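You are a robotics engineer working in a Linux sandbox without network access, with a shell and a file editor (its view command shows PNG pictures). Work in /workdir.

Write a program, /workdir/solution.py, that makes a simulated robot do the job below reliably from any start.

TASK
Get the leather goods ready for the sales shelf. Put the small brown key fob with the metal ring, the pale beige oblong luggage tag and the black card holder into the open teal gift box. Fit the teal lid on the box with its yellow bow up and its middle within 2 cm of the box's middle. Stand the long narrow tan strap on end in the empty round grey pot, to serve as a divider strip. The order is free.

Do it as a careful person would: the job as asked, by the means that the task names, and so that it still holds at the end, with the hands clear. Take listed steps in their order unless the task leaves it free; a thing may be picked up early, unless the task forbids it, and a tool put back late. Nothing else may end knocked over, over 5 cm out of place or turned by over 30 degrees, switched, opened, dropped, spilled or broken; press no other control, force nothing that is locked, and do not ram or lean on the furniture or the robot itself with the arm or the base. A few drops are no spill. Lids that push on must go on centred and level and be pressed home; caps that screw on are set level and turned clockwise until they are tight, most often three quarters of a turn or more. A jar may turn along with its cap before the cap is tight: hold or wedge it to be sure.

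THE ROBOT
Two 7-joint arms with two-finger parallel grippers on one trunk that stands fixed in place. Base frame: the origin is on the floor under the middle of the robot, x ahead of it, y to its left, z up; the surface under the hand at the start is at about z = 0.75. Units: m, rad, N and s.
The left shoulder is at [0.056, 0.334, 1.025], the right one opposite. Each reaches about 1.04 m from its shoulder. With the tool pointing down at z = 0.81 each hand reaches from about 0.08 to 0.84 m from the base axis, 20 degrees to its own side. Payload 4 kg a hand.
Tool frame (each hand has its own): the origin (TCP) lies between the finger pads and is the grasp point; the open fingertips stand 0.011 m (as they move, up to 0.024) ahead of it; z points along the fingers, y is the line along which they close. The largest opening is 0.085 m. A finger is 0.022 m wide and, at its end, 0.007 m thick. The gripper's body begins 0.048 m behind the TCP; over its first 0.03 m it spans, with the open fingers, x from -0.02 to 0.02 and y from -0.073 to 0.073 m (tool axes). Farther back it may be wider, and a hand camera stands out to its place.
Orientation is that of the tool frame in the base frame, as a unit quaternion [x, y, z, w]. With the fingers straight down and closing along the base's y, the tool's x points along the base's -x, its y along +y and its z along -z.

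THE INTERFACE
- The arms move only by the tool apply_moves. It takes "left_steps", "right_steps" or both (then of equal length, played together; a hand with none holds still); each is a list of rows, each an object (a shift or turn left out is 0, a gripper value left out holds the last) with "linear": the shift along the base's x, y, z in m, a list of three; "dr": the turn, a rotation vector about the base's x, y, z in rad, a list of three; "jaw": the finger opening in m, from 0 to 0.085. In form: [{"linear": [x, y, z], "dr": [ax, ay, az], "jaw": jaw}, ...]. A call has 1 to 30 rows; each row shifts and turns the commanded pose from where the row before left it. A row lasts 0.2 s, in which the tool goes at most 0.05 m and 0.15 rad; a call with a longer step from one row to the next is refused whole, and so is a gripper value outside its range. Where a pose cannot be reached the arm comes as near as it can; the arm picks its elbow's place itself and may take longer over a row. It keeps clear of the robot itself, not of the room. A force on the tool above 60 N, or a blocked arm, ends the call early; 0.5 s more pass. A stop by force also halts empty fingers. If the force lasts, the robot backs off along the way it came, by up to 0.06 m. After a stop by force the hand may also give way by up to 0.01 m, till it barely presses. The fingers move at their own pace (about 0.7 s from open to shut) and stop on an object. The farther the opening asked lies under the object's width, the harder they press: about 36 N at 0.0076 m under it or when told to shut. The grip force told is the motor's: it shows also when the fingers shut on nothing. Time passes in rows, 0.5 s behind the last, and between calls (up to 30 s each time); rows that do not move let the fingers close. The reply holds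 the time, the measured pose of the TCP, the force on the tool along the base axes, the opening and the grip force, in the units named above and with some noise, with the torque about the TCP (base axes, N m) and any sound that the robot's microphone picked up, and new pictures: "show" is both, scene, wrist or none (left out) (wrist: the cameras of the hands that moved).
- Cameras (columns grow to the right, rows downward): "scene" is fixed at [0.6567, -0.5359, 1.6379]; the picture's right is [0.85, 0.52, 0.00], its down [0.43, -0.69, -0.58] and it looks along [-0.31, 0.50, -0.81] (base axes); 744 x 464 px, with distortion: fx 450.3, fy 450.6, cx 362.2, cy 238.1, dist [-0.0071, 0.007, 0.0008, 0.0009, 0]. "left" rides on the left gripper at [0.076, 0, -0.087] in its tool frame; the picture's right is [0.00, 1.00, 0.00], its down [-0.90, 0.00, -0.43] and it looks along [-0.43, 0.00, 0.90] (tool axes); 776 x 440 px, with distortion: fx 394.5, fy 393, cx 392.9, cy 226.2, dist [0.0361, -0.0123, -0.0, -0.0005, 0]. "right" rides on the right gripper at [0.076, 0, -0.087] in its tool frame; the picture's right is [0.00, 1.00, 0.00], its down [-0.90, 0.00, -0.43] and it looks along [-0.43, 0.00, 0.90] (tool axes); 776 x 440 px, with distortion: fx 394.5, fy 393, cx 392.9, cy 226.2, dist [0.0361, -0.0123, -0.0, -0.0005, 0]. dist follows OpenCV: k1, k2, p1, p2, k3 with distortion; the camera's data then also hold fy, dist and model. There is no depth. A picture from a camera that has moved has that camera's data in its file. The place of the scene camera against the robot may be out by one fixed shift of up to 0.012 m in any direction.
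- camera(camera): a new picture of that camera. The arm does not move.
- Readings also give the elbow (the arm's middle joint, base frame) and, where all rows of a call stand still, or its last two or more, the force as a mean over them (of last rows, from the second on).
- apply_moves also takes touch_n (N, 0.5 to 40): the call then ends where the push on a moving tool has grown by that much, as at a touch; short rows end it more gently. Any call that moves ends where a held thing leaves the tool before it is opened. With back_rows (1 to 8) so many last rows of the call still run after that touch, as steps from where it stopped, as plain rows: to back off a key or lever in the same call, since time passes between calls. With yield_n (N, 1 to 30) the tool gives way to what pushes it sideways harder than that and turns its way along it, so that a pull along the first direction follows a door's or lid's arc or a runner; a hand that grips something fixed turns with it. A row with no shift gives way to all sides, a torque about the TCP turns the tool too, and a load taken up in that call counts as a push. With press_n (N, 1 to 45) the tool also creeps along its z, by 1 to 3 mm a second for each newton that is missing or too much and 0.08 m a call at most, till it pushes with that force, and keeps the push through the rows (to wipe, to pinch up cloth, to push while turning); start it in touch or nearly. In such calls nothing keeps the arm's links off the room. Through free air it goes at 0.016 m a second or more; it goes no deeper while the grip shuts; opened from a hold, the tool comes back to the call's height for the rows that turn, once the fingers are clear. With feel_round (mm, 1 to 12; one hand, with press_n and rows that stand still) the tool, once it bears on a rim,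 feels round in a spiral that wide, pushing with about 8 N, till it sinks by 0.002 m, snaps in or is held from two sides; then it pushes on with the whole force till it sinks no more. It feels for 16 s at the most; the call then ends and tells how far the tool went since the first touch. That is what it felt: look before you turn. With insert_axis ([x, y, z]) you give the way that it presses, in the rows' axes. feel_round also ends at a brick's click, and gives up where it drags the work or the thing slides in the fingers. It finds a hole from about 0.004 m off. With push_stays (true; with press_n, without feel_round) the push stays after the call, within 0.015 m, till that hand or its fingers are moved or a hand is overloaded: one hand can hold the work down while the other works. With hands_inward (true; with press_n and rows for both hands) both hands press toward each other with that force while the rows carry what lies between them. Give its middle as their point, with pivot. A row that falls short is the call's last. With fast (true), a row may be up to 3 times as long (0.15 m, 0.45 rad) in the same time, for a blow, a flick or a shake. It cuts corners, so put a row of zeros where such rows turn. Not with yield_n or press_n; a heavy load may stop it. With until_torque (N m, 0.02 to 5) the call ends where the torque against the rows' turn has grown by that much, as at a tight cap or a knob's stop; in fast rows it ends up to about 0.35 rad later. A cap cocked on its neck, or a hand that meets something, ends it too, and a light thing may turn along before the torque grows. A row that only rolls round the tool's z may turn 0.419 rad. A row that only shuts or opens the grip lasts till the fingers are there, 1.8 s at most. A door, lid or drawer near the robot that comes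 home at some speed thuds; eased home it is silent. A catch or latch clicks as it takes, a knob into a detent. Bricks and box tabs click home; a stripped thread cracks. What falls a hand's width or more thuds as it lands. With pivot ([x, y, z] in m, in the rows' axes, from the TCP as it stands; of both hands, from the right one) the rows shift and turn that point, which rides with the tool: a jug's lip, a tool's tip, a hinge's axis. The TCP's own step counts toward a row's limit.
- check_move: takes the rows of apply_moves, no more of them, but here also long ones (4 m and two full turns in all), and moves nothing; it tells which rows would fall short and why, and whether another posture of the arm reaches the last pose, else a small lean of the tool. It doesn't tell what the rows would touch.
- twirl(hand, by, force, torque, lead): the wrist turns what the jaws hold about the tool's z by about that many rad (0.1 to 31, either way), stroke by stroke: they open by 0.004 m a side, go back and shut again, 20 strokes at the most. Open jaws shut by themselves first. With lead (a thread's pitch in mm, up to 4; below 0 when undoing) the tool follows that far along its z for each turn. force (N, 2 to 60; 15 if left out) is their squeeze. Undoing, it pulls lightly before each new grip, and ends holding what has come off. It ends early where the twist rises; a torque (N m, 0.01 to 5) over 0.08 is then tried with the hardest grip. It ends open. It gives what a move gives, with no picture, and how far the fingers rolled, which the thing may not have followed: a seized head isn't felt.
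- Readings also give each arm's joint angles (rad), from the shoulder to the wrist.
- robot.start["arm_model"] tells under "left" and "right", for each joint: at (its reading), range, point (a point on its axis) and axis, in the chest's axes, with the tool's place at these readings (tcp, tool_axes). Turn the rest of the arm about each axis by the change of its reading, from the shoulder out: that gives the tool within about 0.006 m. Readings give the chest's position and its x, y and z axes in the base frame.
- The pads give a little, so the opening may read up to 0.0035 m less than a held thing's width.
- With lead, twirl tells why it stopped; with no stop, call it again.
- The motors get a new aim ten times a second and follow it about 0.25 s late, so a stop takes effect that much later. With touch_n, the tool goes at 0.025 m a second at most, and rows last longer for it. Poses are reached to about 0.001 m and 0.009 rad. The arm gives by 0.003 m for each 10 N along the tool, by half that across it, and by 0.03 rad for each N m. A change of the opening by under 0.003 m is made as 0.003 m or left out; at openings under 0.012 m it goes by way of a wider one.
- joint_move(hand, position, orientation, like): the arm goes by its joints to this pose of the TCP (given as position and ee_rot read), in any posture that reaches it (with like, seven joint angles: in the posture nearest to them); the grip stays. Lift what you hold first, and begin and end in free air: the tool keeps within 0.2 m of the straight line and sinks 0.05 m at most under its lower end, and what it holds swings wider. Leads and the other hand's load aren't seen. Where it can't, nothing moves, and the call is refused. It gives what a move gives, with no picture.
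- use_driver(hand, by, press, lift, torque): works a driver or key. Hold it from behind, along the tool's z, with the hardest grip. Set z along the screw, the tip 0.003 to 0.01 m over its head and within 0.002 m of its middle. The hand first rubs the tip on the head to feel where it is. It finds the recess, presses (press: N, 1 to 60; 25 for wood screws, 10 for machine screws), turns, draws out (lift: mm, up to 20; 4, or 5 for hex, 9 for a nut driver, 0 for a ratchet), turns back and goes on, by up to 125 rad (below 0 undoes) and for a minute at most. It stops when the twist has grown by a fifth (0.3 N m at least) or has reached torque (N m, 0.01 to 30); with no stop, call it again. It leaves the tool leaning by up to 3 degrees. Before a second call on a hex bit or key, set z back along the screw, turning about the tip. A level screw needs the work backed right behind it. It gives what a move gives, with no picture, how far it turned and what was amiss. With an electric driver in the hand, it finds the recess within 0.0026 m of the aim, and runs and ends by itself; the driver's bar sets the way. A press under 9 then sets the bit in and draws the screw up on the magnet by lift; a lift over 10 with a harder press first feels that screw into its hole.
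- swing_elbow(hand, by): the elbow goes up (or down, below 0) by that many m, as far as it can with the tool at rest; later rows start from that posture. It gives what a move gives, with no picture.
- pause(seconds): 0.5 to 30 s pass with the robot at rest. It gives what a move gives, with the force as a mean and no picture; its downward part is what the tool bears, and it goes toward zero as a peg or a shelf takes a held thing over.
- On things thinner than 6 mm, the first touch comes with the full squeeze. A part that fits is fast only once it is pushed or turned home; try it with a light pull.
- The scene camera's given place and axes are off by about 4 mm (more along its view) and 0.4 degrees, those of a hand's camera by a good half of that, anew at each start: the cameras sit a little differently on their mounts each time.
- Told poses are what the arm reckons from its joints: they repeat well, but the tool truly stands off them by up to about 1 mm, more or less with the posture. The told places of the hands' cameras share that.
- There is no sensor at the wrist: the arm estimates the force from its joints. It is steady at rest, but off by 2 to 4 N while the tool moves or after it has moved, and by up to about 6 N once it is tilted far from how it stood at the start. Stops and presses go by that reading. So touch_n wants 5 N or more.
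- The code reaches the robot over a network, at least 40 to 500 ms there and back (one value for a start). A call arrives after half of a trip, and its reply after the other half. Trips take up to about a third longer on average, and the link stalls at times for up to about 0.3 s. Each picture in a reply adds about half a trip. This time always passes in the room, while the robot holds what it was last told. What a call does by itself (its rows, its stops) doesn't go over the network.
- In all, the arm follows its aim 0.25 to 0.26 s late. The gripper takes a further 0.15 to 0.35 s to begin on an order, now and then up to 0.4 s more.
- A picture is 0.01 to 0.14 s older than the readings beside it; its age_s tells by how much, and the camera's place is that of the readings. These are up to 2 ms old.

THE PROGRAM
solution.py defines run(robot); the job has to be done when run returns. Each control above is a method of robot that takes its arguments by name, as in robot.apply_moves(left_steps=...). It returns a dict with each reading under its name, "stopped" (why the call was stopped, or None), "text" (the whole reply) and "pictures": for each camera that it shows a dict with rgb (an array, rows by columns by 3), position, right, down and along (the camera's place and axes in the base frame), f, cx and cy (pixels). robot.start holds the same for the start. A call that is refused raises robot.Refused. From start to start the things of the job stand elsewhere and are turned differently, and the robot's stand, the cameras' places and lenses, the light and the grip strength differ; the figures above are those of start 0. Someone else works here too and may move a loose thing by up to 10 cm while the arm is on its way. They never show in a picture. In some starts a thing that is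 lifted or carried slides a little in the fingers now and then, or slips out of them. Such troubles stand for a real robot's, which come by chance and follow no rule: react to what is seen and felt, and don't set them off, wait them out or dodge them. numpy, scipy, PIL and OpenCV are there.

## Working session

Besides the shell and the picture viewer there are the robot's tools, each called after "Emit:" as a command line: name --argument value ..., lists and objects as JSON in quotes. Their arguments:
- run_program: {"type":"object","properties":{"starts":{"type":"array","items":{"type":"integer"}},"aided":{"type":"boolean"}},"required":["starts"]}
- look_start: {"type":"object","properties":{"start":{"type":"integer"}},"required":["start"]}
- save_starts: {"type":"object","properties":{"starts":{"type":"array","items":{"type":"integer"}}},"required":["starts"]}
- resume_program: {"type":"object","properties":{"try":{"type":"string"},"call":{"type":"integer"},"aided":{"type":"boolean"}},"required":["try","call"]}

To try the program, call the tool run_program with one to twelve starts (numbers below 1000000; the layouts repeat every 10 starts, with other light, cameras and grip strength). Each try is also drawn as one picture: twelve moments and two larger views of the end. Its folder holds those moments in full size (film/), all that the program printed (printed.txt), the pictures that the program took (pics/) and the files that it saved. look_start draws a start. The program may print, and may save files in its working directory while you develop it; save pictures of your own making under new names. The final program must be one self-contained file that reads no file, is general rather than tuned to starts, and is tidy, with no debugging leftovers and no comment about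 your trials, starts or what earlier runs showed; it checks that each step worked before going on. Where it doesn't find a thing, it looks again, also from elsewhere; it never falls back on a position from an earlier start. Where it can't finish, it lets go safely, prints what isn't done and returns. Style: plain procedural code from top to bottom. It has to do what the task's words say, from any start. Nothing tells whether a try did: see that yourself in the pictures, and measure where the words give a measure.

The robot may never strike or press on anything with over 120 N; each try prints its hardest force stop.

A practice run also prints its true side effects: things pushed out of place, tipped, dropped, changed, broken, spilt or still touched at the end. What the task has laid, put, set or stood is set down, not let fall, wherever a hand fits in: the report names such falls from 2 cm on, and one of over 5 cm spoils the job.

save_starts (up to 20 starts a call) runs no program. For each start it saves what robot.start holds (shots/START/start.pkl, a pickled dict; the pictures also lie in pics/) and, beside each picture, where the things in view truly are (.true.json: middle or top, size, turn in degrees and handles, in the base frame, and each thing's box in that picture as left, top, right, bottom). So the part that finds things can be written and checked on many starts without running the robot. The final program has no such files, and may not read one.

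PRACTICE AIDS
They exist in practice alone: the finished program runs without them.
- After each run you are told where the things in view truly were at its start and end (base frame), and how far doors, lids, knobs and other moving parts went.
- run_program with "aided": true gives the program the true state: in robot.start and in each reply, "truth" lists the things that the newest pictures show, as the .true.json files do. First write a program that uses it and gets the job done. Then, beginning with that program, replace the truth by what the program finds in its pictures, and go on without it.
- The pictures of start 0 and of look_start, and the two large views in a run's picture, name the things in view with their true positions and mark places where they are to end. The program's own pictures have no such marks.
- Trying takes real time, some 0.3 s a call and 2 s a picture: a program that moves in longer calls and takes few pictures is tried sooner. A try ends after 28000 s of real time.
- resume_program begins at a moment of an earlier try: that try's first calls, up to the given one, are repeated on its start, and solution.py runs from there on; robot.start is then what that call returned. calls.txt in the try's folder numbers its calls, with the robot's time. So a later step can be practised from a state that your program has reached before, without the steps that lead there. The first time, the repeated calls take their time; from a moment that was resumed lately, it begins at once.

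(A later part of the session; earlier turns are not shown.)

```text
truly, parts that move: rivet press lever turns from 0 (shut) to 55 (open) degrees: -0 at the start, -0 to -0 on the way, -0 at the end; rivet press ram slides from 0 (shut) to 26 (open) mm: -0 at the start, -0 to -0 on the way, -0 at the end; hot stamp ram slides from 0 (shut) to 26 (open) mm: -0 at the start, -0 to -0 on the way, -0 at the end
 t 1.3 p [0.3603, 0.2494, 1.1699] F [1.4, -1.4, -1.7] M [0.35, 0.23, 0.02] w 0.0851 g 0.1 stop 
 t 1.3 p [0.3601, -0.2501, 1.1703] F [0.2, 0.4, -0.6] M [-0.16, 0.08, 0.03] w 0.0851 g 0.1 stop 
 t 2.7 p [0.45, 0.2505, 1.0998] F [0.2, -1.9, 0.5] M [0.18, 0.13, 0.04] w 0.0851 g 0.0 stop 
 t 2.7 p [0.4502, -0.2501, 1.1002] F [-0.1, -0.3, 0.9] M [-0.29, 0.11, -0.01] w 0.0851 g 0.0 stop 
 t 6.2 p [0.4496, 0.2505, 1.0998] F [0.7, -2.3, -1.5] M [0.38, 0.28, -0.12] w 0.0851 g 0.1 stop 
 t 6.2 p [0.4502, -0.2497, 1.1] F [-0.3, 0.3, 0.7] M [-0.2, 0.02, 0.04] w 0.0851 g 0.0 stop 
 t 9.8 p [0.4496, 0.2502, 1.1004] F [-0.3, -0.1, -1.7] M [0.06, -0.03, 0.0] w 0.0851 g 0.0 stop 
 t 9.8 p [0.4498, -0.25, 1.1001] F [1.0, -0.2, 0.1] M [-0.24, 0.07, -0.1] w 0.0851 g 0.0 stop 
 t 11.6 p [0.4505, 0.2506, 0.9394] F [0.2, -0.6, -0.3] M [0.22, 0.03, 0.01] w 0.0851 g 0.1 stop 
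 t 11.6 p [0.4502, -0.2498, 0.94] F [-1.1, -1.1, 0.2] M [-0.03, -0.02, 0.15] w 0.0851 g 0.1 stop 
 t 15.1 p [0.4503, 0.2507, 0.9397] F [1.4, -0.8, -3.0] M [0.19, 0.33, -0.03] w 0.0851 g 0.1 stop 
 t 15.1 p [0.4503, -0.2504, 0.9403] F [-0.5, 0.5, -0.4] M [-0.14, -0.1, -0.1] w 0.0851 g 0.0 stop 
 t 18.8 p [0.4503, 0.2499, 0.9395] F [-0.8, -1.1, -0.8] M [0.24, 0.01, -0.05] w 0.0851 g 0.0 stop 
 t 18.8 p [0.45, -0.2496, 0.94] F [1.0, -0.9, 0.3] M [-0.1, 0.21, -0.06] w 0.0851 g 0.0 stop

start 26: the program ran to its end; ended at 61 s after 63 calls; force stops 0; side effects: none; picture: runs/009_start26/film.png
truly, at the start (base frame, m): leather key fob middle [0.459, 0.438, 0.753], turned 176.0 degrees; gift box top [0.54, 0.1, 0.754], turned 90.0 degrees; leather luggage tag middle [0.424, -0.359, 0.751], turned -116.0 degrees; plain card holder middle [0.369, 0.162, 0.753], turned 52.0 degrees; box lid middle [0.53, -0.124, 0.776], turned -174.0 degrees; gift box middle [0.54, 0.1, 0.798], turned 90.0 degrees; leather strap middle [0.368, -0.12, 0.751], turned -81.0 degrees; brush pot top [0.73, -0.232, 0.754], turned -107.0 degrees; rivet press lever middle [0.778, 0.334, 1.039], turned to -0.0 degrees (shut 0.0, open 55.0); brush pot middle [0.73, -0.232, 0.792], turned -107.0 degrees; rivet press ram middle [0.74, 0.3, 0.895], slid to -0.0 (shut 0.0, open 0.026); leather patch middle [0.737, -0.103, 0.756], turned 105.0 degrees; leather patch middle [0.737, -0.105, 0.754], turned 107.0 degrees; leather patch middle [0.737, -0.105, 0.752], turned 107.0 degrees; leather patch middle [0.738, -0.101, 0.753], turned 104.0 degrees; leather patch middle [0.737, -0.102, 0.751], turned 105.0 degrees
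truly, at the end (base frame, m): leather key fob middle [0.459, 0.438, 0.753], turned 176.0 degrees; gift box top [0.54, 0.1, 0.754], turned 90.0 degrees; leather luggage tag middle [0.424, -0.359, 0.751], turned -116.0 degrees; plain card holder middle [0.369, 0.162, 0.753], turned 52.0 degrees; box lid middle [0.53, -0.124, 0.776], turned -174.0 degrees; gift box middle [0.54, 0.1, 0.798], turned 90.0 degrees; leather strap middle [0.368, -0.12, 0.751], turned -81.0 degrees; brush pot top [0.73, -0.232, 0.754], turned -107.0 degrees; brush pot middle [0.73, -0.232, 0.792], turned -107.0 degrees; leather patch middle [0.737, -0.103, 0.756], turned 105.0 degrees; leather patch middle [0.737, -0.105, 0.754], turned 107.0 degrees; leather patch middle [0.737, -0.105, 0.752], turned 107.0 degrees; double-sided tape roll middle [0.852, -0.304, 0.762], turned 90.0 degrees; leather patch middle [0.738, -0.101, 0.753], turned 104.0 degrees; leather patch middle [0.737, -0.102, 0.751], turned 105.0 degrees; ruler middle [0.91, -0.161, 0.751], turned 39.0 degrees
truly, parts that move: rivet press lever turns from 0 (shut) to 55 (open) degrees: -0 at the start, -0 to -0 on the way, -0 at the end; rivet press ram slides from 0 (shut) to 26 (open) mm: -0 at the start, -0 to -0 on the way, -0 at the end
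 t 1.6 p [0.3599, 0.2496, 1.1701] F [0.9, 0.3, 0.6] M [0.26, 0.06, -0.06] w 0.0853 g 0.0 stop 
 t 1.6 p [0.3598, -0.2506, 1.1701] F [1.0, -1.5, -0.7] M [0.21, 0.16, -0.05] w 0.0853 g 0.1 stop 
 t 3.0 p [0.4496, 0.2495, 1.0998] F [-1.0, 0.3, 0.7] M [0.13, -0.16, -0.02] w 0.0853 g 0.0 stop 
 t 3.0 p [0.4504, -0.2491, 1.0992] F [-1.9, -2.8, 0.2] M [0.41, -0.41, -0.01] w 0.0853 g 0.1 stop 
 t 6.6 p [0.4499, 0.2501, 1.1007] F [0.1, 0.8, 0.4] M [-0.04, 0.02, -0.14] w 0.0853 g 0.1 stop 
 t 6.6 p [0.4502, -0.2508, 1.1007] F [0.4, -2.9, -0.3] M [0.35, 0.01, -0.01] w 0.0853 g 0.1 stop 
 t 10.2 p [0.4505, 0.2499, 1.0999] F [0.1, 0.0, -0.3] M [0.18, 0.14, -0.16] w 0.0853 g 0.0 stop 
 t 10.2 p [0.4505, -0.2498, 1.101] F [-0.6, -2.2, 0.0] M [0.26, -0.17, -0.04] w 0.0853 g 0.0 stop 
 t 12.0 p [0.4497, 0.2505, 0.9402] F [0.1, 0.0, 1.3] M [0.11, -0.07, -0.09] w 0.0853 g 0.0 stop 
 t 12.0 p [0.4495, -0.2489, 0.94] F [-0.6, -1.2, -2.2] M [0.18, -0.2, -0.02] w 0.0853 g 0.6 stop 
 t 15.6 p [0.4495, 0.2501, 0.9395] F [0.4, 0.8, 1.0] M [0.06, 0.05, -0.21] w 0.0853 g 0.0 stop 
 t 15.6 p [0.4498, -0.2509, 0.9401] F [-0.1, -1.7, -0.7] M [0.38, -0.03, 0.14] w 0.0853 g 0.1 stop 
 t 19.2 p [0.4493, 0.2501, 0.9399] F [-0.7, 1.0, 0.6] M [0.1, -0.19, -0.16] w 0.0853 g 0.1 stop 
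 t 19.2 p [0.4494, -0.2488, 0.9398] F [-0.9, -2.0, -1.2] M [0.39, -0.25, -0.09] w 0.0853 g 0.0 stop

start 27: the program ran to its end; ended at 86 s after 63 calls; force stops 0; side effects: none; picture: runs/009_start27/film.png
truly, at the start (base frame, m): leather key fob middle [0.581, 0.233, 0.753], turned -30.0 degrees; gift box top [0.59, 0.1, 0.754], turned 90.0 degrees; leather luggage tag middle [0.576, -0.4, 0.751], turned 101.0 degrees; plain card holder middle [0.417, 0.386, 0.753], turned 37.0 degrees; box lid middle [0.685, -0.242, 0.776], turned 175.0 degrees; gift box middle [0.59, 0.1, 0.798], turned 90.0 degrees; leather strap middle [0.435, -0.058, 0.751], turned -10.0 degrees; brush pot top [0.433, -0.318, 0.754], turned -129.0 degrees; brush pot middle [0.433, -0.318, 0.792], turned -129.0 degrees; rivet press lever middle [0.828, 0.334, 1.039], turned to -0.0 degrees (shut 0.0, open 55.0); brown whisker middle [0.688, 0.205, 0.756], turned -62.0 degrees; brown whisker middle [0.694, 0.155, 0.756], turned 74.0 degrees; brown nose middle [0.701, 0.181, 0.755], turned 96.0 degrees; brown cat holder middle [0.693, 0.18, 0.753], turned 96.0 degrees; crooked brown whisker middle [0.709, 0.209, 0.756], turned 144.0 degrees; brown whisker middle [0.713, 0.157, 0.756], turned -62.0 degrees
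truly, at the end (base frame, m): leather key fob middle [0.581, 0.233, 0.753], turned -30.0 degrees; gift box top [0.59, 0.1, 0.754], turned 90.0 degrees; leather luggage tag middle [0.576, -0.4, 0.751], turned 101.0 degrees; plain card holder middle [0.417, 0.386, 0.753], turned 37.0 degrees; box lid middle [0.685, -0.242, 0.776], turned 175.0 degrees; gift box middle [0.59, 0.1, 0.798], turned 90.0 degrees; leather strap middle [0.435, -0.058, 0.751], turned -10.0 degrees; brush pot top [0.433, -0.318, 0.754], turned -129.0 degrees; brush pot middle [0.433, -0.318, 0.792], turned -129.0 degrees; brown whisker middle [0.688, 0.205, 0.756], turned -62.0 degrees; crooked brown whisker middle [0.709, 0.209, 0.756], turned 144.0 degrees
truly, parts that move: rivet press lever turns from 0 (shut) to 55 (open) degrees: -0 at the start, -0 to -0 on the way, -0 at the end; rivet press ram slides from 0 (shut) to 26 (open) mm: -0 at the start, -0 to -0 on the way, -0 at the end
 t 1.7 p [0.3605, 0.25, 1.1699] F [-0.2, -0.4, 0.8] M [0.18, -0.16, -0.03] w 0.0853 g 0.0 stop 
 t 1.7 p [0.3599, -0.2497, 1.1698] F [-0.2, -1.9, 0.7] M [0.23, -0.13, 0.08] w 0.0853 g 0.1 stop 
 t 4.1 p [0.4507, 0.2491, 1.0991] F [-1.4, 0.0, 0.8] M [-0.05, -0.17, 0.03] w 0.0853 g 0.1 stop 
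 t 4.1 p [0.4496, -0.2504, 1.0991] F [-0.4, -0.2, 0.1] M [-0.01, 0.07, -0.08] w 0.0853 g 0.1 stop 
 t 8.7 p [0.4499, 0.2514, 1.1016] F [0.5, -0.6, 1.6] M [-0.03, -0.01, -0.02] w 0.0853 g 0.1 stop 
 t 8.7 p [0.4497, -0.2507, 1.1015] F [1.4, -1.6, 1.7] M [0.3, 0.36, -0.14] w 0.0853 g 0.1 stop 
 t 13.3 p [0.4498, 0.2499, 1.1] F [-0.1, 1.2, -1.2] M [-0.28, -0.11, -0.06] w 0.0853 g 0.1 stop 
 t 13.3 p [0.4497, -0.2508, 1.1002] F [-1.3, -0.1, 1.3] M [-0.05, -0.17, -0.04] w 0.0853 g 0.0 stop 
 t 16.1 p [0.45, 0.2498, 0.9398] F [-2.1, 0.8, 0.3] M [-0.08, -0.48, 0.16] w 0.0853 g 0.1 stop 
 t 16.1 p [0.4502, -0.2494, 0.9396] F [0.8, 0.8, 1.4] M [-0.12, 0.26, -0.08] w 0.0853 g 0.1 stop 
 t 20.6 p [0.4499, 0.2501, 0.9403] F [0.5, -0.2, 0.7] M [0.0, 0.02, -0.15] w 0.0853 g 0.1 stop 
 t 20.6 p [0.4506, -0.2494, 0.9395] F [-0.8, -0.9, 1.6] M [0.12, 0.07, 0.11] w 0.0853 g 0.0 stop 
 t 25.1 p [0.4499, 0.2498, 0.9398] F [1.1, 0.0, 2.5] M [-0.02, 0.01, -0.02] w 0.0853 g 0.0 stop 
 t 25.1 p [0.4503, -0.2496, 0.9393] F [0.5, -0.7, 1.0] M [-0.03, 0.09, -0.05] w 0.0853 g 0.1 stop

start 28: the program ran to its end; ended at 67 s after 63 calls; force stops 0; side effects: none; picture: runs/009_start28/film.png
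truly, at the start (base frame, m): leather key fob middle [0.443, 0.379, 0.753], turned 62.0 degrees; gift box top [0.328, 0.048, 0.754], turned 16.0 degrees; leather luggage tag middle [0.483, -0.307, 0.751], turned 66.0 degrees; plain card holder middle [0.329, 0.264, 0.753], turned 149.0 degrees; box lid middle [0.518, -0.011, 0.776], turned -32.0 degrees; gift box middle [0.328, 0.048, 0.798], turned 16.0 degrees; leather strap middle [0.322, -0.155, 0.751], turned 80.0 degrees; brush pot top [0.596, -0.218, 0.754], turned 146.0 degrees; rivet press lever middle [0.728, 0.334, 1.039], turned to -0.0 degrees (shut 0.0, open 55.0); rivet press ram middle [0.69, 0.3, 0.895], slid to -0.0 (shut 0.0, open 0.026); brown whisker middle [0.588, 0.204, 0.756], turned -62.0 degrees; brown whisker middle [0.594, 0.155, 0.756], turned 74.0 degrees; brown nose middle [0.601, 0.181, 0.755], turned 96.0 degrees; brown cat holder middle [0.594, 0.18, 0.753], turned 96.0 degrees; crooked brown whisker middle [0.609, 0.209, 0.756], turned 144.0 degrees; brown whisker middle [0.613, 0.157, 0.756], turned -62.0 degrees
truly, at the end (base frame, m): leather key fob middle [0.443, 0.379, 0.753], turned 62.0 degrees; gift box top [0.328, 0.048, 0.754], turned 16.0 degrees; leather luggage tag middle [0.483, -0.307, 0.751], turned 66.0 degrees; plain card holder middle [0.329, 0.264, 0.753], turned 149.0 degrees; box lid middle [0.518, -0.011, 0.776], turned -32.0 degrees; gift box middle [0.328, 0.048, 0.798], turned 16.0 degrees; leather strap middle [0.322, -0.155, 0.751], turned 80.0 degrees; brush pot top [0.596, -0.218, 0.754], turned 146.0 degrees; brush pot middle [0.596, -0.218, 0.792], turned 146.0 degrees; leather patch middle [0.687, -0.104, 0.756], turned 105.0 degrees;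 leather patch middle [0.687, -0.105, 0.754], turned 106.0 degrees; leather patch middle [0.687, -0.105, 0.752], turned 107.0 degrees; leather patch middle [0.688, -0.101, 0.753], turned 104.0 degrees; double-sided tape roll middle [0.802, -0.304, 0.762], turned 90.0 degrees; thread spool middle [0.779, -0.018, 0.774], turned 58.0 degrees; rivet press lever middle [0.728, 0.334, 1.039], turned to -0.0 degrees (shut 0.0, open 55.0)
truly, parts that move: rivet press lever turns from 0 (shut) to 55 (open) degrees: -0 at the start, -0 to -0 on the way, -0 at the end; rivet press ram slides from 0 (shut) to 26 (open) mm: -0 at the start, -0 to -0 on the way, -0 at the end; hot stamp lever turns from 0 (shut) to 55 (open) degrees: -0 at the start, -0 to -0 on the way, -0 at the end; hot stamp ram slides from 0 (shut) to 26 (open) mm: -0 at the start, -0 to -0 on the way, -0 at the end; hot stamp switch turns from -12 (shut) to 12 (open) degrees: -12 at the start, -12 to -12 on the way, -12 at the end
 t 1.4 p [0.3603, 0.2493, 1.1699] F [-0.4, -1.4, -1.3] M [0.32, -0.04, -0.15] w 0.0852 g 0.1 stop 
 t 1.4 p [0.3595, -0.2503, 1.1697] F [-2.6, 2.2, 0.8] M [-0.18, -0.34, 0.04] w 0.0852 g 0.0 stop 
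 t 3.0 p [0.4496, 0.25, 1.1001] F [0.1, -0.4, -1.7] M [0.02, 0.15, -0.18] w 0.0852 g 0.1 stop 
 t 3.0 p [0.4504, -0.2505, 1.1001] F [-1.8, 2.7, 0.8] M [-0.37, -0.29, 0.01] w 0.0852 g 0.0 stop 
 t 6.8 p [0.4497, 0.2499, 1.1] F [0.0, -0.8, -2.0] M [0.12, 0.25, -0.31] w 0.0852 g 0.1 stop 
 t 6.8 p [0.4504, -0.2495, 1.1004] F [-1.4, 2.3, 1.2] M [-0.26, -0.22, 0.11] w 0.0852 g 0.0 stop 
 t 10.7 p [0.4499, 0.2501, 1.1] F [-0.5, 0.1, -1.8] M [-0.06, 0.08, -0.18] w 0.0852 g 0.0 stop 
 t 10.7 p [0.4505, -0.2496, 1.1004] F [-0.8, 0.6, -0.4] M [-0.03, -0.18, 0.04] w 0.0852 g 0.0 stop 
 t 12.9 p [0.4492, 0.2506, 0.9404] F [-1.9, -1.2, -0.7] M [0.27, -0.21, -0.13] w 0.0852 g 0.0 stop 
 t 12.9 p [0.4501, -0.2505, 0.9394] F [-2.3, 2.0, 0.2] M [-0.13, -0.37, 0.0] w 0.0852 g 0.1 stop 
 t 16.7 p [0.4511, 0.2504, 0.9399] F [-0.2, -1.8, -1.0] M [0.38, 0.17, -0.04] w 0.0852 g 0.1 stop 
 t 16.7 p [0.4496, -0.2503, 0.9395] F [-2.1, 1.8, 0.1] M [-0.23, -0.31, 0.06] w 0.0852 g 0.0 stop 
 t 20.6 p [0.4499, 0.25, 0.9405] F [-0.4, 0.3, -2.4] M [0.01, 0.15, -0.02] w 0.0852 g 0.0 stop 
 t 20.6 p [0.4498, -0.2504, 0.9398] F [-3.1, 0.8, -0.8] M [-0.02, -0.52, 0.11] w 0.0852 g 0.1 stop

start 29: the program ran to its end; ended at 92 s after 63 calls; force stops 0; side effects: none; picture: runs/009_start29/film.png
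truly, at the start (base frame, m): leather key fob middle [0.393, 0.31, 0.753], turned -132.0 degrees; gift box top [0.59, 0.15, 0.754], turned 90.0 degrees; leather luggage tag middle [0.392, -0.376, 0.751], turned 38.0 degrees; plain card holder middle [0.41, 0.185, 0.753], turned -54.0 degrees; box lid middle [0.558, -0.055, 0.776], turned -4.0 degrees; gift box middle [0.59, 0.15, 0.798], turned 90.0 degrees; leather strap middle [0.44, 0.071, 0.751], turned 98.0 degrees; brush pot top [0.597, -0.3, 0.754], turned 61.0 degrees; brush pot middle [0.597, -0.3, 0.792], turned 61.0 degrees
truly, at the end (base frame, m): leather key fob middle [0.393, 0.31, 0.753], turned -132.0 degrees; gift box top [0.59, 0.15, 0.754], turned 90.0 degrees; leather luggage tag middle [0.392, -0.376, 0.751], turned 38.0 degrees; plain card holder middle [0.41, 0.185, 0.753], turned -54.0 degrees; box lid middle [0.558, -0.055, 0.776], turned -4.0 degrees; gift box middle [0.59, 0.15, 0.798], turned 90.0 degrees; leather strap middle [0.44, 0.071, 0.751], turned 98.0 degrees; brush pot top [0.597, -0.3, 0.754], turned 61.0 degrees; brush pot middle [0.597, -0.3, 0.792], turned 61.0 degrees; folded faux leather middle [0.794, -0.471, 0.758], its own corners [[0.944, -0.507, 0.761], [0.952, -0.666, 0.754], [0.645, -0.666, 0.755], [0.645, -0.67, 0.761]], 59% lying open; faux leather sheet middle [0.792, -0.475, 0.753], its own corners [[0.935, -0.662, 0.753], [0.943, -0.285, 0.753], [0.645, -0.292, 0.753], [0.645, -0.662, 0.753]], 100% lying open; faux leather sheet middle [0.793, -0.474, 0.751], its own corners [[0.934, -0.662, 0.751], [0.946, -0.283, 0.751], [0.645, -0.289, 0.751], [0.645, -0.662, 0.751]], 100% lying open; folded leather liner sheet middle [0.799, -0.483, 0.759], its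 own corners [[0.949, -0.67, 0.758], [0.95, -0.666, 0.757], [0.645, -0.666, 0.757], [0.645, -0.67, 0.759]], 52% lying open; double-sided tape roll middle [0.902, -0.254, 0.762], turned 90.0 degrees; leather patch middle [0.787, -0.055, 0.754], turned 107.0 degrees; leather patch middle [0.787, -0.053, 0.756], turned 105.0 degrees
truly, parts that move: rivet press lever turns from 0 (shut) to 55 (open) degrees: -0 at the start, -0 to -0 on the way, -0 at the end; rivet press ram slides from 0 (shut) to 26 (open) mm: -0 at the start, -0 to -0 on the way, -0 at the end
 t 1.5 p [0.3602, 0.2495, 1.17] F [-0.3, 0.5, -0.7] M [-0.1, -0.15, -0.01] w 0.0853 g 0.0 stop 
 t 1.5 p [0.3596, -0.2506, 1.1702] F [-2.8, 1.6, 0.1] M [-0.2, -0.29, 0.01] w 0.0853 g 0.1 stop 
 t 4.7 p [0.4494, 0.2509, 1.101] F [-0.8, -0.1, -1.8] M [0.14, -0.09, -0.02] w 0.0853 g 0.0 stop 
 t 4.7 p [0.4497, -0.2493, 1.1008] F [-1.5, -0.9, -1.8] M [0.04, -0.15, 0.04] w 0.0853 g 0.0 stop 
 t 10.1 p [0.4496, 0.2493, 1.0993] F [0.5, 0.3, -0.7] M [-0.05, 0.23, -0.04] w 0.0853 g 0.0 stop 
 t 10.1 p [0.4506, -0.2504, 1.0987] F [-2.9, 0.0, 0.3] M [-0.12, -0.4, 0.13] w 0.0853 g 0.0 stop 
 t 14.7 p [0.4497, 0.2505, 1.1004] F [0.3, 0.1, -1.0] M [0.1, 0.05, -0.01] w 0.0853 g 0.1 stop 
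 t 14.7 p [0.4503, -0.251, 1.0996] F [-2.7, -0.9, 0.7] M [0.14, -0.38, -0.03] w 0.0853 g 0.0 stop 
 t 17.5 p [0.4505, 0.2501, 0.9392] F [-0.9, 0.5, -0.7] M [0.08, -0.2, -0.03] w 0.0853 g 0.0 stop 
 t 17.5 p [0.4496, -0.2496, 0.9399] F [-1.9, 0.3, -1.1] M [-0.07, -0.33, 0.07] w 0.0853 g 0.1 stop 
 t 22.3 p [0.4498, 0.25, 0.9407] F [-1.4, 0.6, -0.6] M [-0.06, -0.27, -0.07] w 0.0853 g 0.0 stop 
 t 22.3 p [0.4501, -0.2497, 0.9403] F [-3.7, -1.1, -0.7] M [0.17, -0.58, 0.11] w 0.0853 g 0.0 stop 
 t 27.0 p [0.4503, 0.25, 0.9393] F [-0.5, -0.8, -0.3] M [0.09, -0.11, -0.01] w 0.0853 g 0.1 stop 
 t 27.0 p [0.45, -0.2501, 0.9402] F [-2.6, 0.4, -0.1] M [0.0, -0.29, -0.02] w 0.0853 g 0.1 stop
```

```bash
cd /workdir && ls -la . dev runs && cat dev/common.py && cat dev/lib0.py
```

```text
.:
total 44
drwxr-xr-x  8 agent agent 4096 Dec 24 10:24 .
drwxr-xr-x 22 root  root  4096 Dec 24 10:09 ..
drwxr-xr-x  2 agent agent 4096 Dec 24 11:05 dev
drwxr-xr-x  2 agent agent 4096 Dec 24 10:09 pics
drwxr-xr-x 22 agent agent 4096 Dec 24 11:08 runs
drwxr-xr-x 22 agent agent 4096 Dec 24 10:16 shots
-rw-r--r--  1 agent agent 7556 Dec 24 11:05 solution.py
drwxr-xr-x  3 agent agent 4096 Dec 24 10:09 start0
drwxr-xr-x  2 agent agent 4096 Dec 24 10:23 view

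dev:
total 56
drwxr-xr-x 2 agent agent 4096 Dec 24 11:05 .
drwxr-xr-x 8 agent agent 4096 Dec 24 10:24 ..
-rw-r--r-- 1 agent agent 2172 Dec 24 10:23 common.py
-rw-r--r-- 1 agent agent 1760 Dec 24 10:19 e1.py
-rw-r--r-- 1 agent agent  651 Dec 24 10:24 e2.py
-rw-r--r-- 1 agent agent 2078 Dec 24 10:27 e3.py
-rw-r--r-- 1 agent agent 1660 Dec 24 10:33 e4.py
-rw-r--r-- 1 agent agent 1420 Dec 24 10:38 e5.py
-rw-r--r-- 1 agent agent 2014 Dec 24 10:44 e6.py
-rw-r--r-- 1 agent agent 3069 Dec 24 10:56 e7.py
-rw-r--r-- 1 agent agent 1880 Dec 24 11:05 e8.py
-rw-r--r-- 1 agent agent 5676 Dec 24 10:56 lib0.py
-rw-r--r-- 1 agent agent 2409 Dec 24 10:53 opt_box.py

runs:
total 88
drwxr-xr-x 22 agent agent 4096 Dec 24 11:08 .
drwxr-xr-x  8 agent agent 4096 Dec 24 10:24 ..
drwxr-xr-x  4 agent agent 4096 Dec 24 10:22 002_start0
drwxr-xr-x  4 agent agent 4096 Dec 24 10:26 003_start0
drwxr-xr-x  4 agent agent 4096 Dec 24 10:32 004_start0
drwxr-xr-x  4 agent agent 4096 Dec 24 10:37 005_start0
drwxr-xr-x  4 agent agent 4096 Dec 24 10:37 005_start5
drwxr-xr-x  4 agent agent 4096 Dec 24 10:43 006_start1
drwxr-xr-x  4 agent agent 4096 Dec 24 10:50 007_start1
drwxr-xr-x  4 agent agent 4096 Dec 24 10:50 007_start2
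drwxr-xr-x  4 agent agent 4096 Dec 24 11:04 008_start1
drwxr-xr-x  4 agent agent 4096 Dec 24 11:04 008_start9
drwxr-xr-x  4 agent agent 4096 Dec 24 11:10 009_start20
drwxr-xr-x  4 agent agent 4096 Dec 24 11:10 009_start21
drwxr-xr-x  4 agent agent 4096 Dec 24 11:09 009_start22
drwxr-xr-x  4 agent agent 4096 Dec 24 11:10 009_start23
drwxr-xr-x  4 agent agent 4096 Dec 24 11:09 009_start24
drwxr-xr-x  4 agent agent 4096 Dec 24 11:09 009_start25
drwxr-xr-x  4 agent agent 4096 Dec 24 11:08 009_start26
drwxr-xr-x  4 agent agent 4096 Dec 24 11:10 009_start27
drwxr-xr-x  4 agent agent 4096 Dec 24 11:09 009_start28
drwxr-xr-x  4 agent agent 4096 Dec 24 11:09 009_start29
import pickle, json, numpy as np, cv2
from PIL import Image
def load(s):
    return pickle.load(open(f'/workdir/shots/{s}/start.pkl','rb'))
def truth(s):
    T={}
    for c in ['scene','left','right']:
        for t in json.load(open(f'/workdir/shots/{s}/pics/000_{c}.true.json'))['things']:
            k=t['name']+('_top' if 'top' in t else '')
            T.setdefault(k,t)
    return T
def save(name,im):
    Image.fromarray(np.ascontiguousarray(im)).save(f'/workdir/view/{name}.png')
def grid(ims,n):
    h=max(i.shape[0] for i in ims); w=max(i.shape[1] for i in ims)
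    rows=(len(ims)+n-1)//n
    out=np.zeros((rows*h,n*w,3),np.uint8)
    for k,i in enumerate(ims):
        if i.ndim==2: i=np.dstack([i]*3)
        out[k//n*h:k//n*h+i.shape[0],k%n*w:k%n*w+i.shape[1]]=i
    return out
from scipy.spatial.transform import Rotation as Rot
np.set_printoptions(precision=4, suppress=True, linewidth=150)
def project(pic,P):
    P=np.asarray(P,float); d=P-np.asarray(pic['position'])
    z=d@np.asarray(pic['along']); z=np.where(z<1e-3,np.nan,z)
    x=d@np.asarray(pic['right'])/z; y=d@np.asarray(pic['down'])/z
    k1,k2,p1,p2,k3=pic.get('dist',[0]*5); r2=x*x+y*y
    g=1+r2*(k1+r2*(k2+r2*k3)); g=np.where(r2>2,np.nan,g)
    return np.stack([pic['cx']+pic['f']*(x*g+2*p1*x*y+p2*(r2+2*x*x)),pic['cy']+pic.get('fy',pic['f'])*(y*g+p1*(r2+2*y*y)+2*p2*x*y)],-1)
def plane_view(pic,o,u,v,nu,nv,res):
    a=(np.arange(nu)-(nu-1)/2)*res; b=(np.arange(nv)-(nv-1)/2)*res
    P=np.asarray(o)+a[None,:,None]*np.asarray(u)+b[:,None,None]*np.asarray(v)
    uv=np.nan_to_num(project(pic,P),nan=-99).astype(np.float32)
    return cv2.remap(pic['rgb'],uv[...,0],uv[...,1],cv2.INTER_CUBIC)
def top(pic,c,yaw,z,n=400,res=0.0004,tick=0.01):
    u=np.array([np.cos(yaw),np.sin(yaw),0]); v=np.array([np.sin(yaw),-np.cos(yaw),0])
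    im=plane_view(pic,[c[0],c[1],z],u,v,n,n,res).copy()
    if tick:
        m=int(n*res/2/tick)
        for i in range(-m,m+1):
            for j in range(-m,m+1):
                cv2.circle(im,(int(round((n-1)/2+i*tick/res)),int(round((n-1)/2+j*tick/res))),1 if (i or j) else 2,(255,0,0),-1)
    return im
def lp(path):
    return pickle.load(open(path,'rb'))
import numpy as np, cv2, pickle
from scipy.spatial.transform import Rotation as Rot
from PIL import Image
np.set_printoptions(precision=4, suppress=True, linewidth=150)
S = {}
def Rz(a): return Rot.from_rotvec([0,0,a]).as_matrix()
def Ry(a): return Rot.from_rotvec([0,a,0]).as_matrix()
def Rx(a): return Rot.from_rotvec([a,0,0]).as_matrix()
def downR(yaw, tilt=0.): return Rz(yaw) @ np.diag([-1.,1,-1]) @ Ry(tilt)
def pose(h):
    r=S['r']; return np.array(r[h+'_position']), Rot.from_quat(r[h+'_ee_rot']).as_matrix()
def upd(r):
    S['r']=r
    for t in r.get('truth',[]) or []:
        if 'centre' in t: S.setdefault('T',{})[t['name']]=t
    return r
def brief(h,tag=''):
    r=S['r']; print(tag,'t',r['t'],'p',r[h+'_position'],'F',r[h+'_force'],'M',r[h+'_wrist_torque'],'w',r[h+'_gripper_width'],'g',r[h+'_grasp_force'],'stop',(r['stopped'] or '')[30:60])
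def rows_to(h,p,R,step=0.04,turn=0.14,jaw=None):
    p0,R0=pose(h)
    p=p0 if p is None else np.array(p); R=R0 if R is None else R
    d=p-p0; w=Rot.from_matrix(R@R0.T).as_rotvec()
    n=max(1,int(np.ceil(max(np.linalg.norm(d)/step,np.linalg.norm(w)/turn))))
    rows=[{'linear':list(map(float,d/n)),'dr':list(map(float,w/n))} for i in range(n)]
    if jaw is not None: rows[0]['jaw']=float(jaw)
    return rows
def play(h,rows,**k):
    for i in range(0,len(rows),30):
        r=upd(S['robot'].apply_moves(**{h+'_steps':rows[i:i+30]},**k))
        if r['stopped']: break
    return r
def go(h,p=None,R=None,jaw=None,step=0.04,turn=0.14,**k):
    return play(h,rows_to(h,p,R,step,turn,jaw),**k)
def shift(h,d,**k): return go(h,pose(h)[0]+np.array(d),**k)
def grip(h,w,n=1): return play(h,[{'jaw':float(w)}]+[{'linear':[0,0,0]}]*(n-1))
def snap(c,name=None):
    r=S['robot'].camera(camera=c)
    for t in r.get('truth',[]) or []:
        if 'centre' in t: S.setdefault('T',{})[t['name']]=t
    pic=r['pictures'][c]
    if name:
        Image.fromarray(pic['rgb']).save(name+'.png')
        pickle.dump({'pic':pic,'r':{k:v for k,v in S['r'].items() if k!='pictures'},'truth':r.get('truth')},open(name+'.pkl','wb'))
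    return pic
def init(robot):
    S['robot']=robot; upd(robot.start)
def tip(w): return 0.011+np.sqrt(0.0575**2-(0.037-(0.085-w)/2)**2)-0.044
def C(n): return np.array(S['T'][n]['centre'])
def Y(n): return np.radians(S['T'][n]['yaw'])
def wrap(a): return (a+np.pi)%(2*np.pi)-np.pi
def yaw_near(h,y,period=np.pi,pref=None):
    pref=(0.9 if h=='left' else -0.9) if pref is None else pref
    return y+np.round((pref-y)/period)*period
def tru(n,tag=''):
    if n not in S['T']: return
    snap('scene'); t=S['T'][n]; print(tag,n,t['centre'],t['yaw'],t['tilt'],t['foot_top_z'])
def pick(h,c,yaw,width,tilt=0.,extra=0.012,sq=0.0):
    w0=min(0.085,width+extra); R=downR(yaw,tilt)
    def tcp(w,dz):
        low=np.array([np.sign(-tilt)*0.011,0,tip(w)])
        p=np.array([c[0],c[1],0.75+dz])-R@np.array([0,0,tip(w)])
        p[2]=0.75+dz-(R@low)[2]
        return p
    p=tcp(width,0)
    go(h,[p[0],p[1],0.93],R,jaw=w0)
    go(h,p+[0,0,0.03]); go(h,[p[0],p[1],tcp(w0,0.004)[2]])
    shift(h,[0,0,-0.012],touch_n=5,step=0.002); brief(h,'touch')
    play(h,[{'linear':[0,0,(tip(width)-tip(w0))*np.cos(tilt)]}])
    grip(h,sq,3); brief(h,'shut')
    play(h,[{'linear':[0,0,0.01]}]*3); brief(h,'lift')
    go(h,[p[0],p[1],0.95]); brief(h,'up')
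def pick_card(h,roll=2.0,w0=0.070,dz=0.0,sq=0.0):
    n='plain card holder'
    c=C(n); y0=Y(n); u=np.array([np.cos(y0),np.sin(y0),0]); v=np.array([-np.sin(y0),np.cos(y0),0]); y=yaw_near(h,y0)
    R=Rot.from_rotvec(u*np.radians(roll)).as_matrix()@downR(y)
    p=c-v*0.008; p[2]=0.75; p=p-R[:,2]*0.019
    go(h,[p[0],p[1],0.80],R,jaw=w0); grip(h,w0,2);go(h,[p[0],p[1],0.773]); shift(h,[0,0,-0.012],touch_n=5,step=0.002); brief(h,'touch')
    play(h,[{'linear':[0,0,tip(0.0595)-tip(w0)+dz]}]); grip(h,sq,3); brief(h,'shut'); tru(n)
    play(h,[{'linear':[0,0,0.01]}]*2); brief(h,'lift'); tru(n)
    return S['r'][h+'_gripper_width']>0.055 and S['r'][h+'_grasp_force']>15
def held(h): return S['r'][h+'_gripper_width']>0.01 and S['r'][h+'_grasp_force']>15
def rot(a): return downR(a[0],a[1])@Rx(a[2])
def path(h,p,a,step=0.04,turn=0.14):
    p0,R0=pose(h); a0=S.setdefault('a',{}).get(h,np.zeros(3)); a=np.array(a,float); p=np.array(p,float)
    n=max(1,int(np.ceil(max(np.linalg.norm(p-p0)/step,np.linalg.norm(a-a0)*1.2/turn))))
    rows=[]
    for i in range(1,n+1):
        R=rot(a0+(a-a0)*i/n); rows.append({'linear':((p-p0)/n).tolist(),'dr':Rot.from_matrix(R@R0.T).as_rotvec().tolist()}); R0=R
    return rows
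def mv(h,p,a,jaw=None,step=0.04,**k):
    rows=path(h,p,a,step); S['a'][h]=np.array(a,float)
    if jaw is not None: rows[0]['jaw']=jaw
    return play(h,rows,**k)
def pick2(h,c,a,width,w0):
    R=rot(a); p=np.array([c[0],c[1],0.75])-R[:,2]*tip(width); p[2]+=0.011*abs(np.sin(a[1]))+0.035*abs(np.sin(a[2]))
    mv(h,[p[0],p[1],0.93],a,jaw=w0); mv(h,p+[0,0,0.004],a); shift(h,[0,0,-0.014],touch_n=5,step=0.002); brief(h,'touch')
    play(h,[{'linear':[0,0,tip(width)-tip(w0)-0.0005]}]); grip(h,0,3); brief(h,'shut')
    play(h,[{'linear':[0,0,0.01]}]*2); shift(h,[0,0,0.13]); brief(h,'lift'); return held(h)
def into_box(h,n,w,side=0):
    tru(n); box=C('gift box'); by=Y('gift box'); a=S['a'][h].copy()
    a[0]=yaw_near(h,by,np.pi/2,a[0]); 
    mv(h,[box[0],box[1],0.92],a); mv(h,[box[0],box[1],0.85],a); 
    a[0]+=np.pi/4*(1 if h=='left' else -1); p=box+rot(a)[:,1]*side; 
    mv(h,[p[0],p[1],0.85],a); brief(h,'turned'); snap(h,n+'_turned')
    shift(h,[0,0,-0.09],touch_n=5,step=0.004); brief(h,'down'); tru(n); tru('gift box'); snap(h,n+'_down')
    grip(h,w+0.007,3); shift(h,[0,0,0.15],step=0.02); snap(h,n+'_done'); tru(n); tru('gift box')
```

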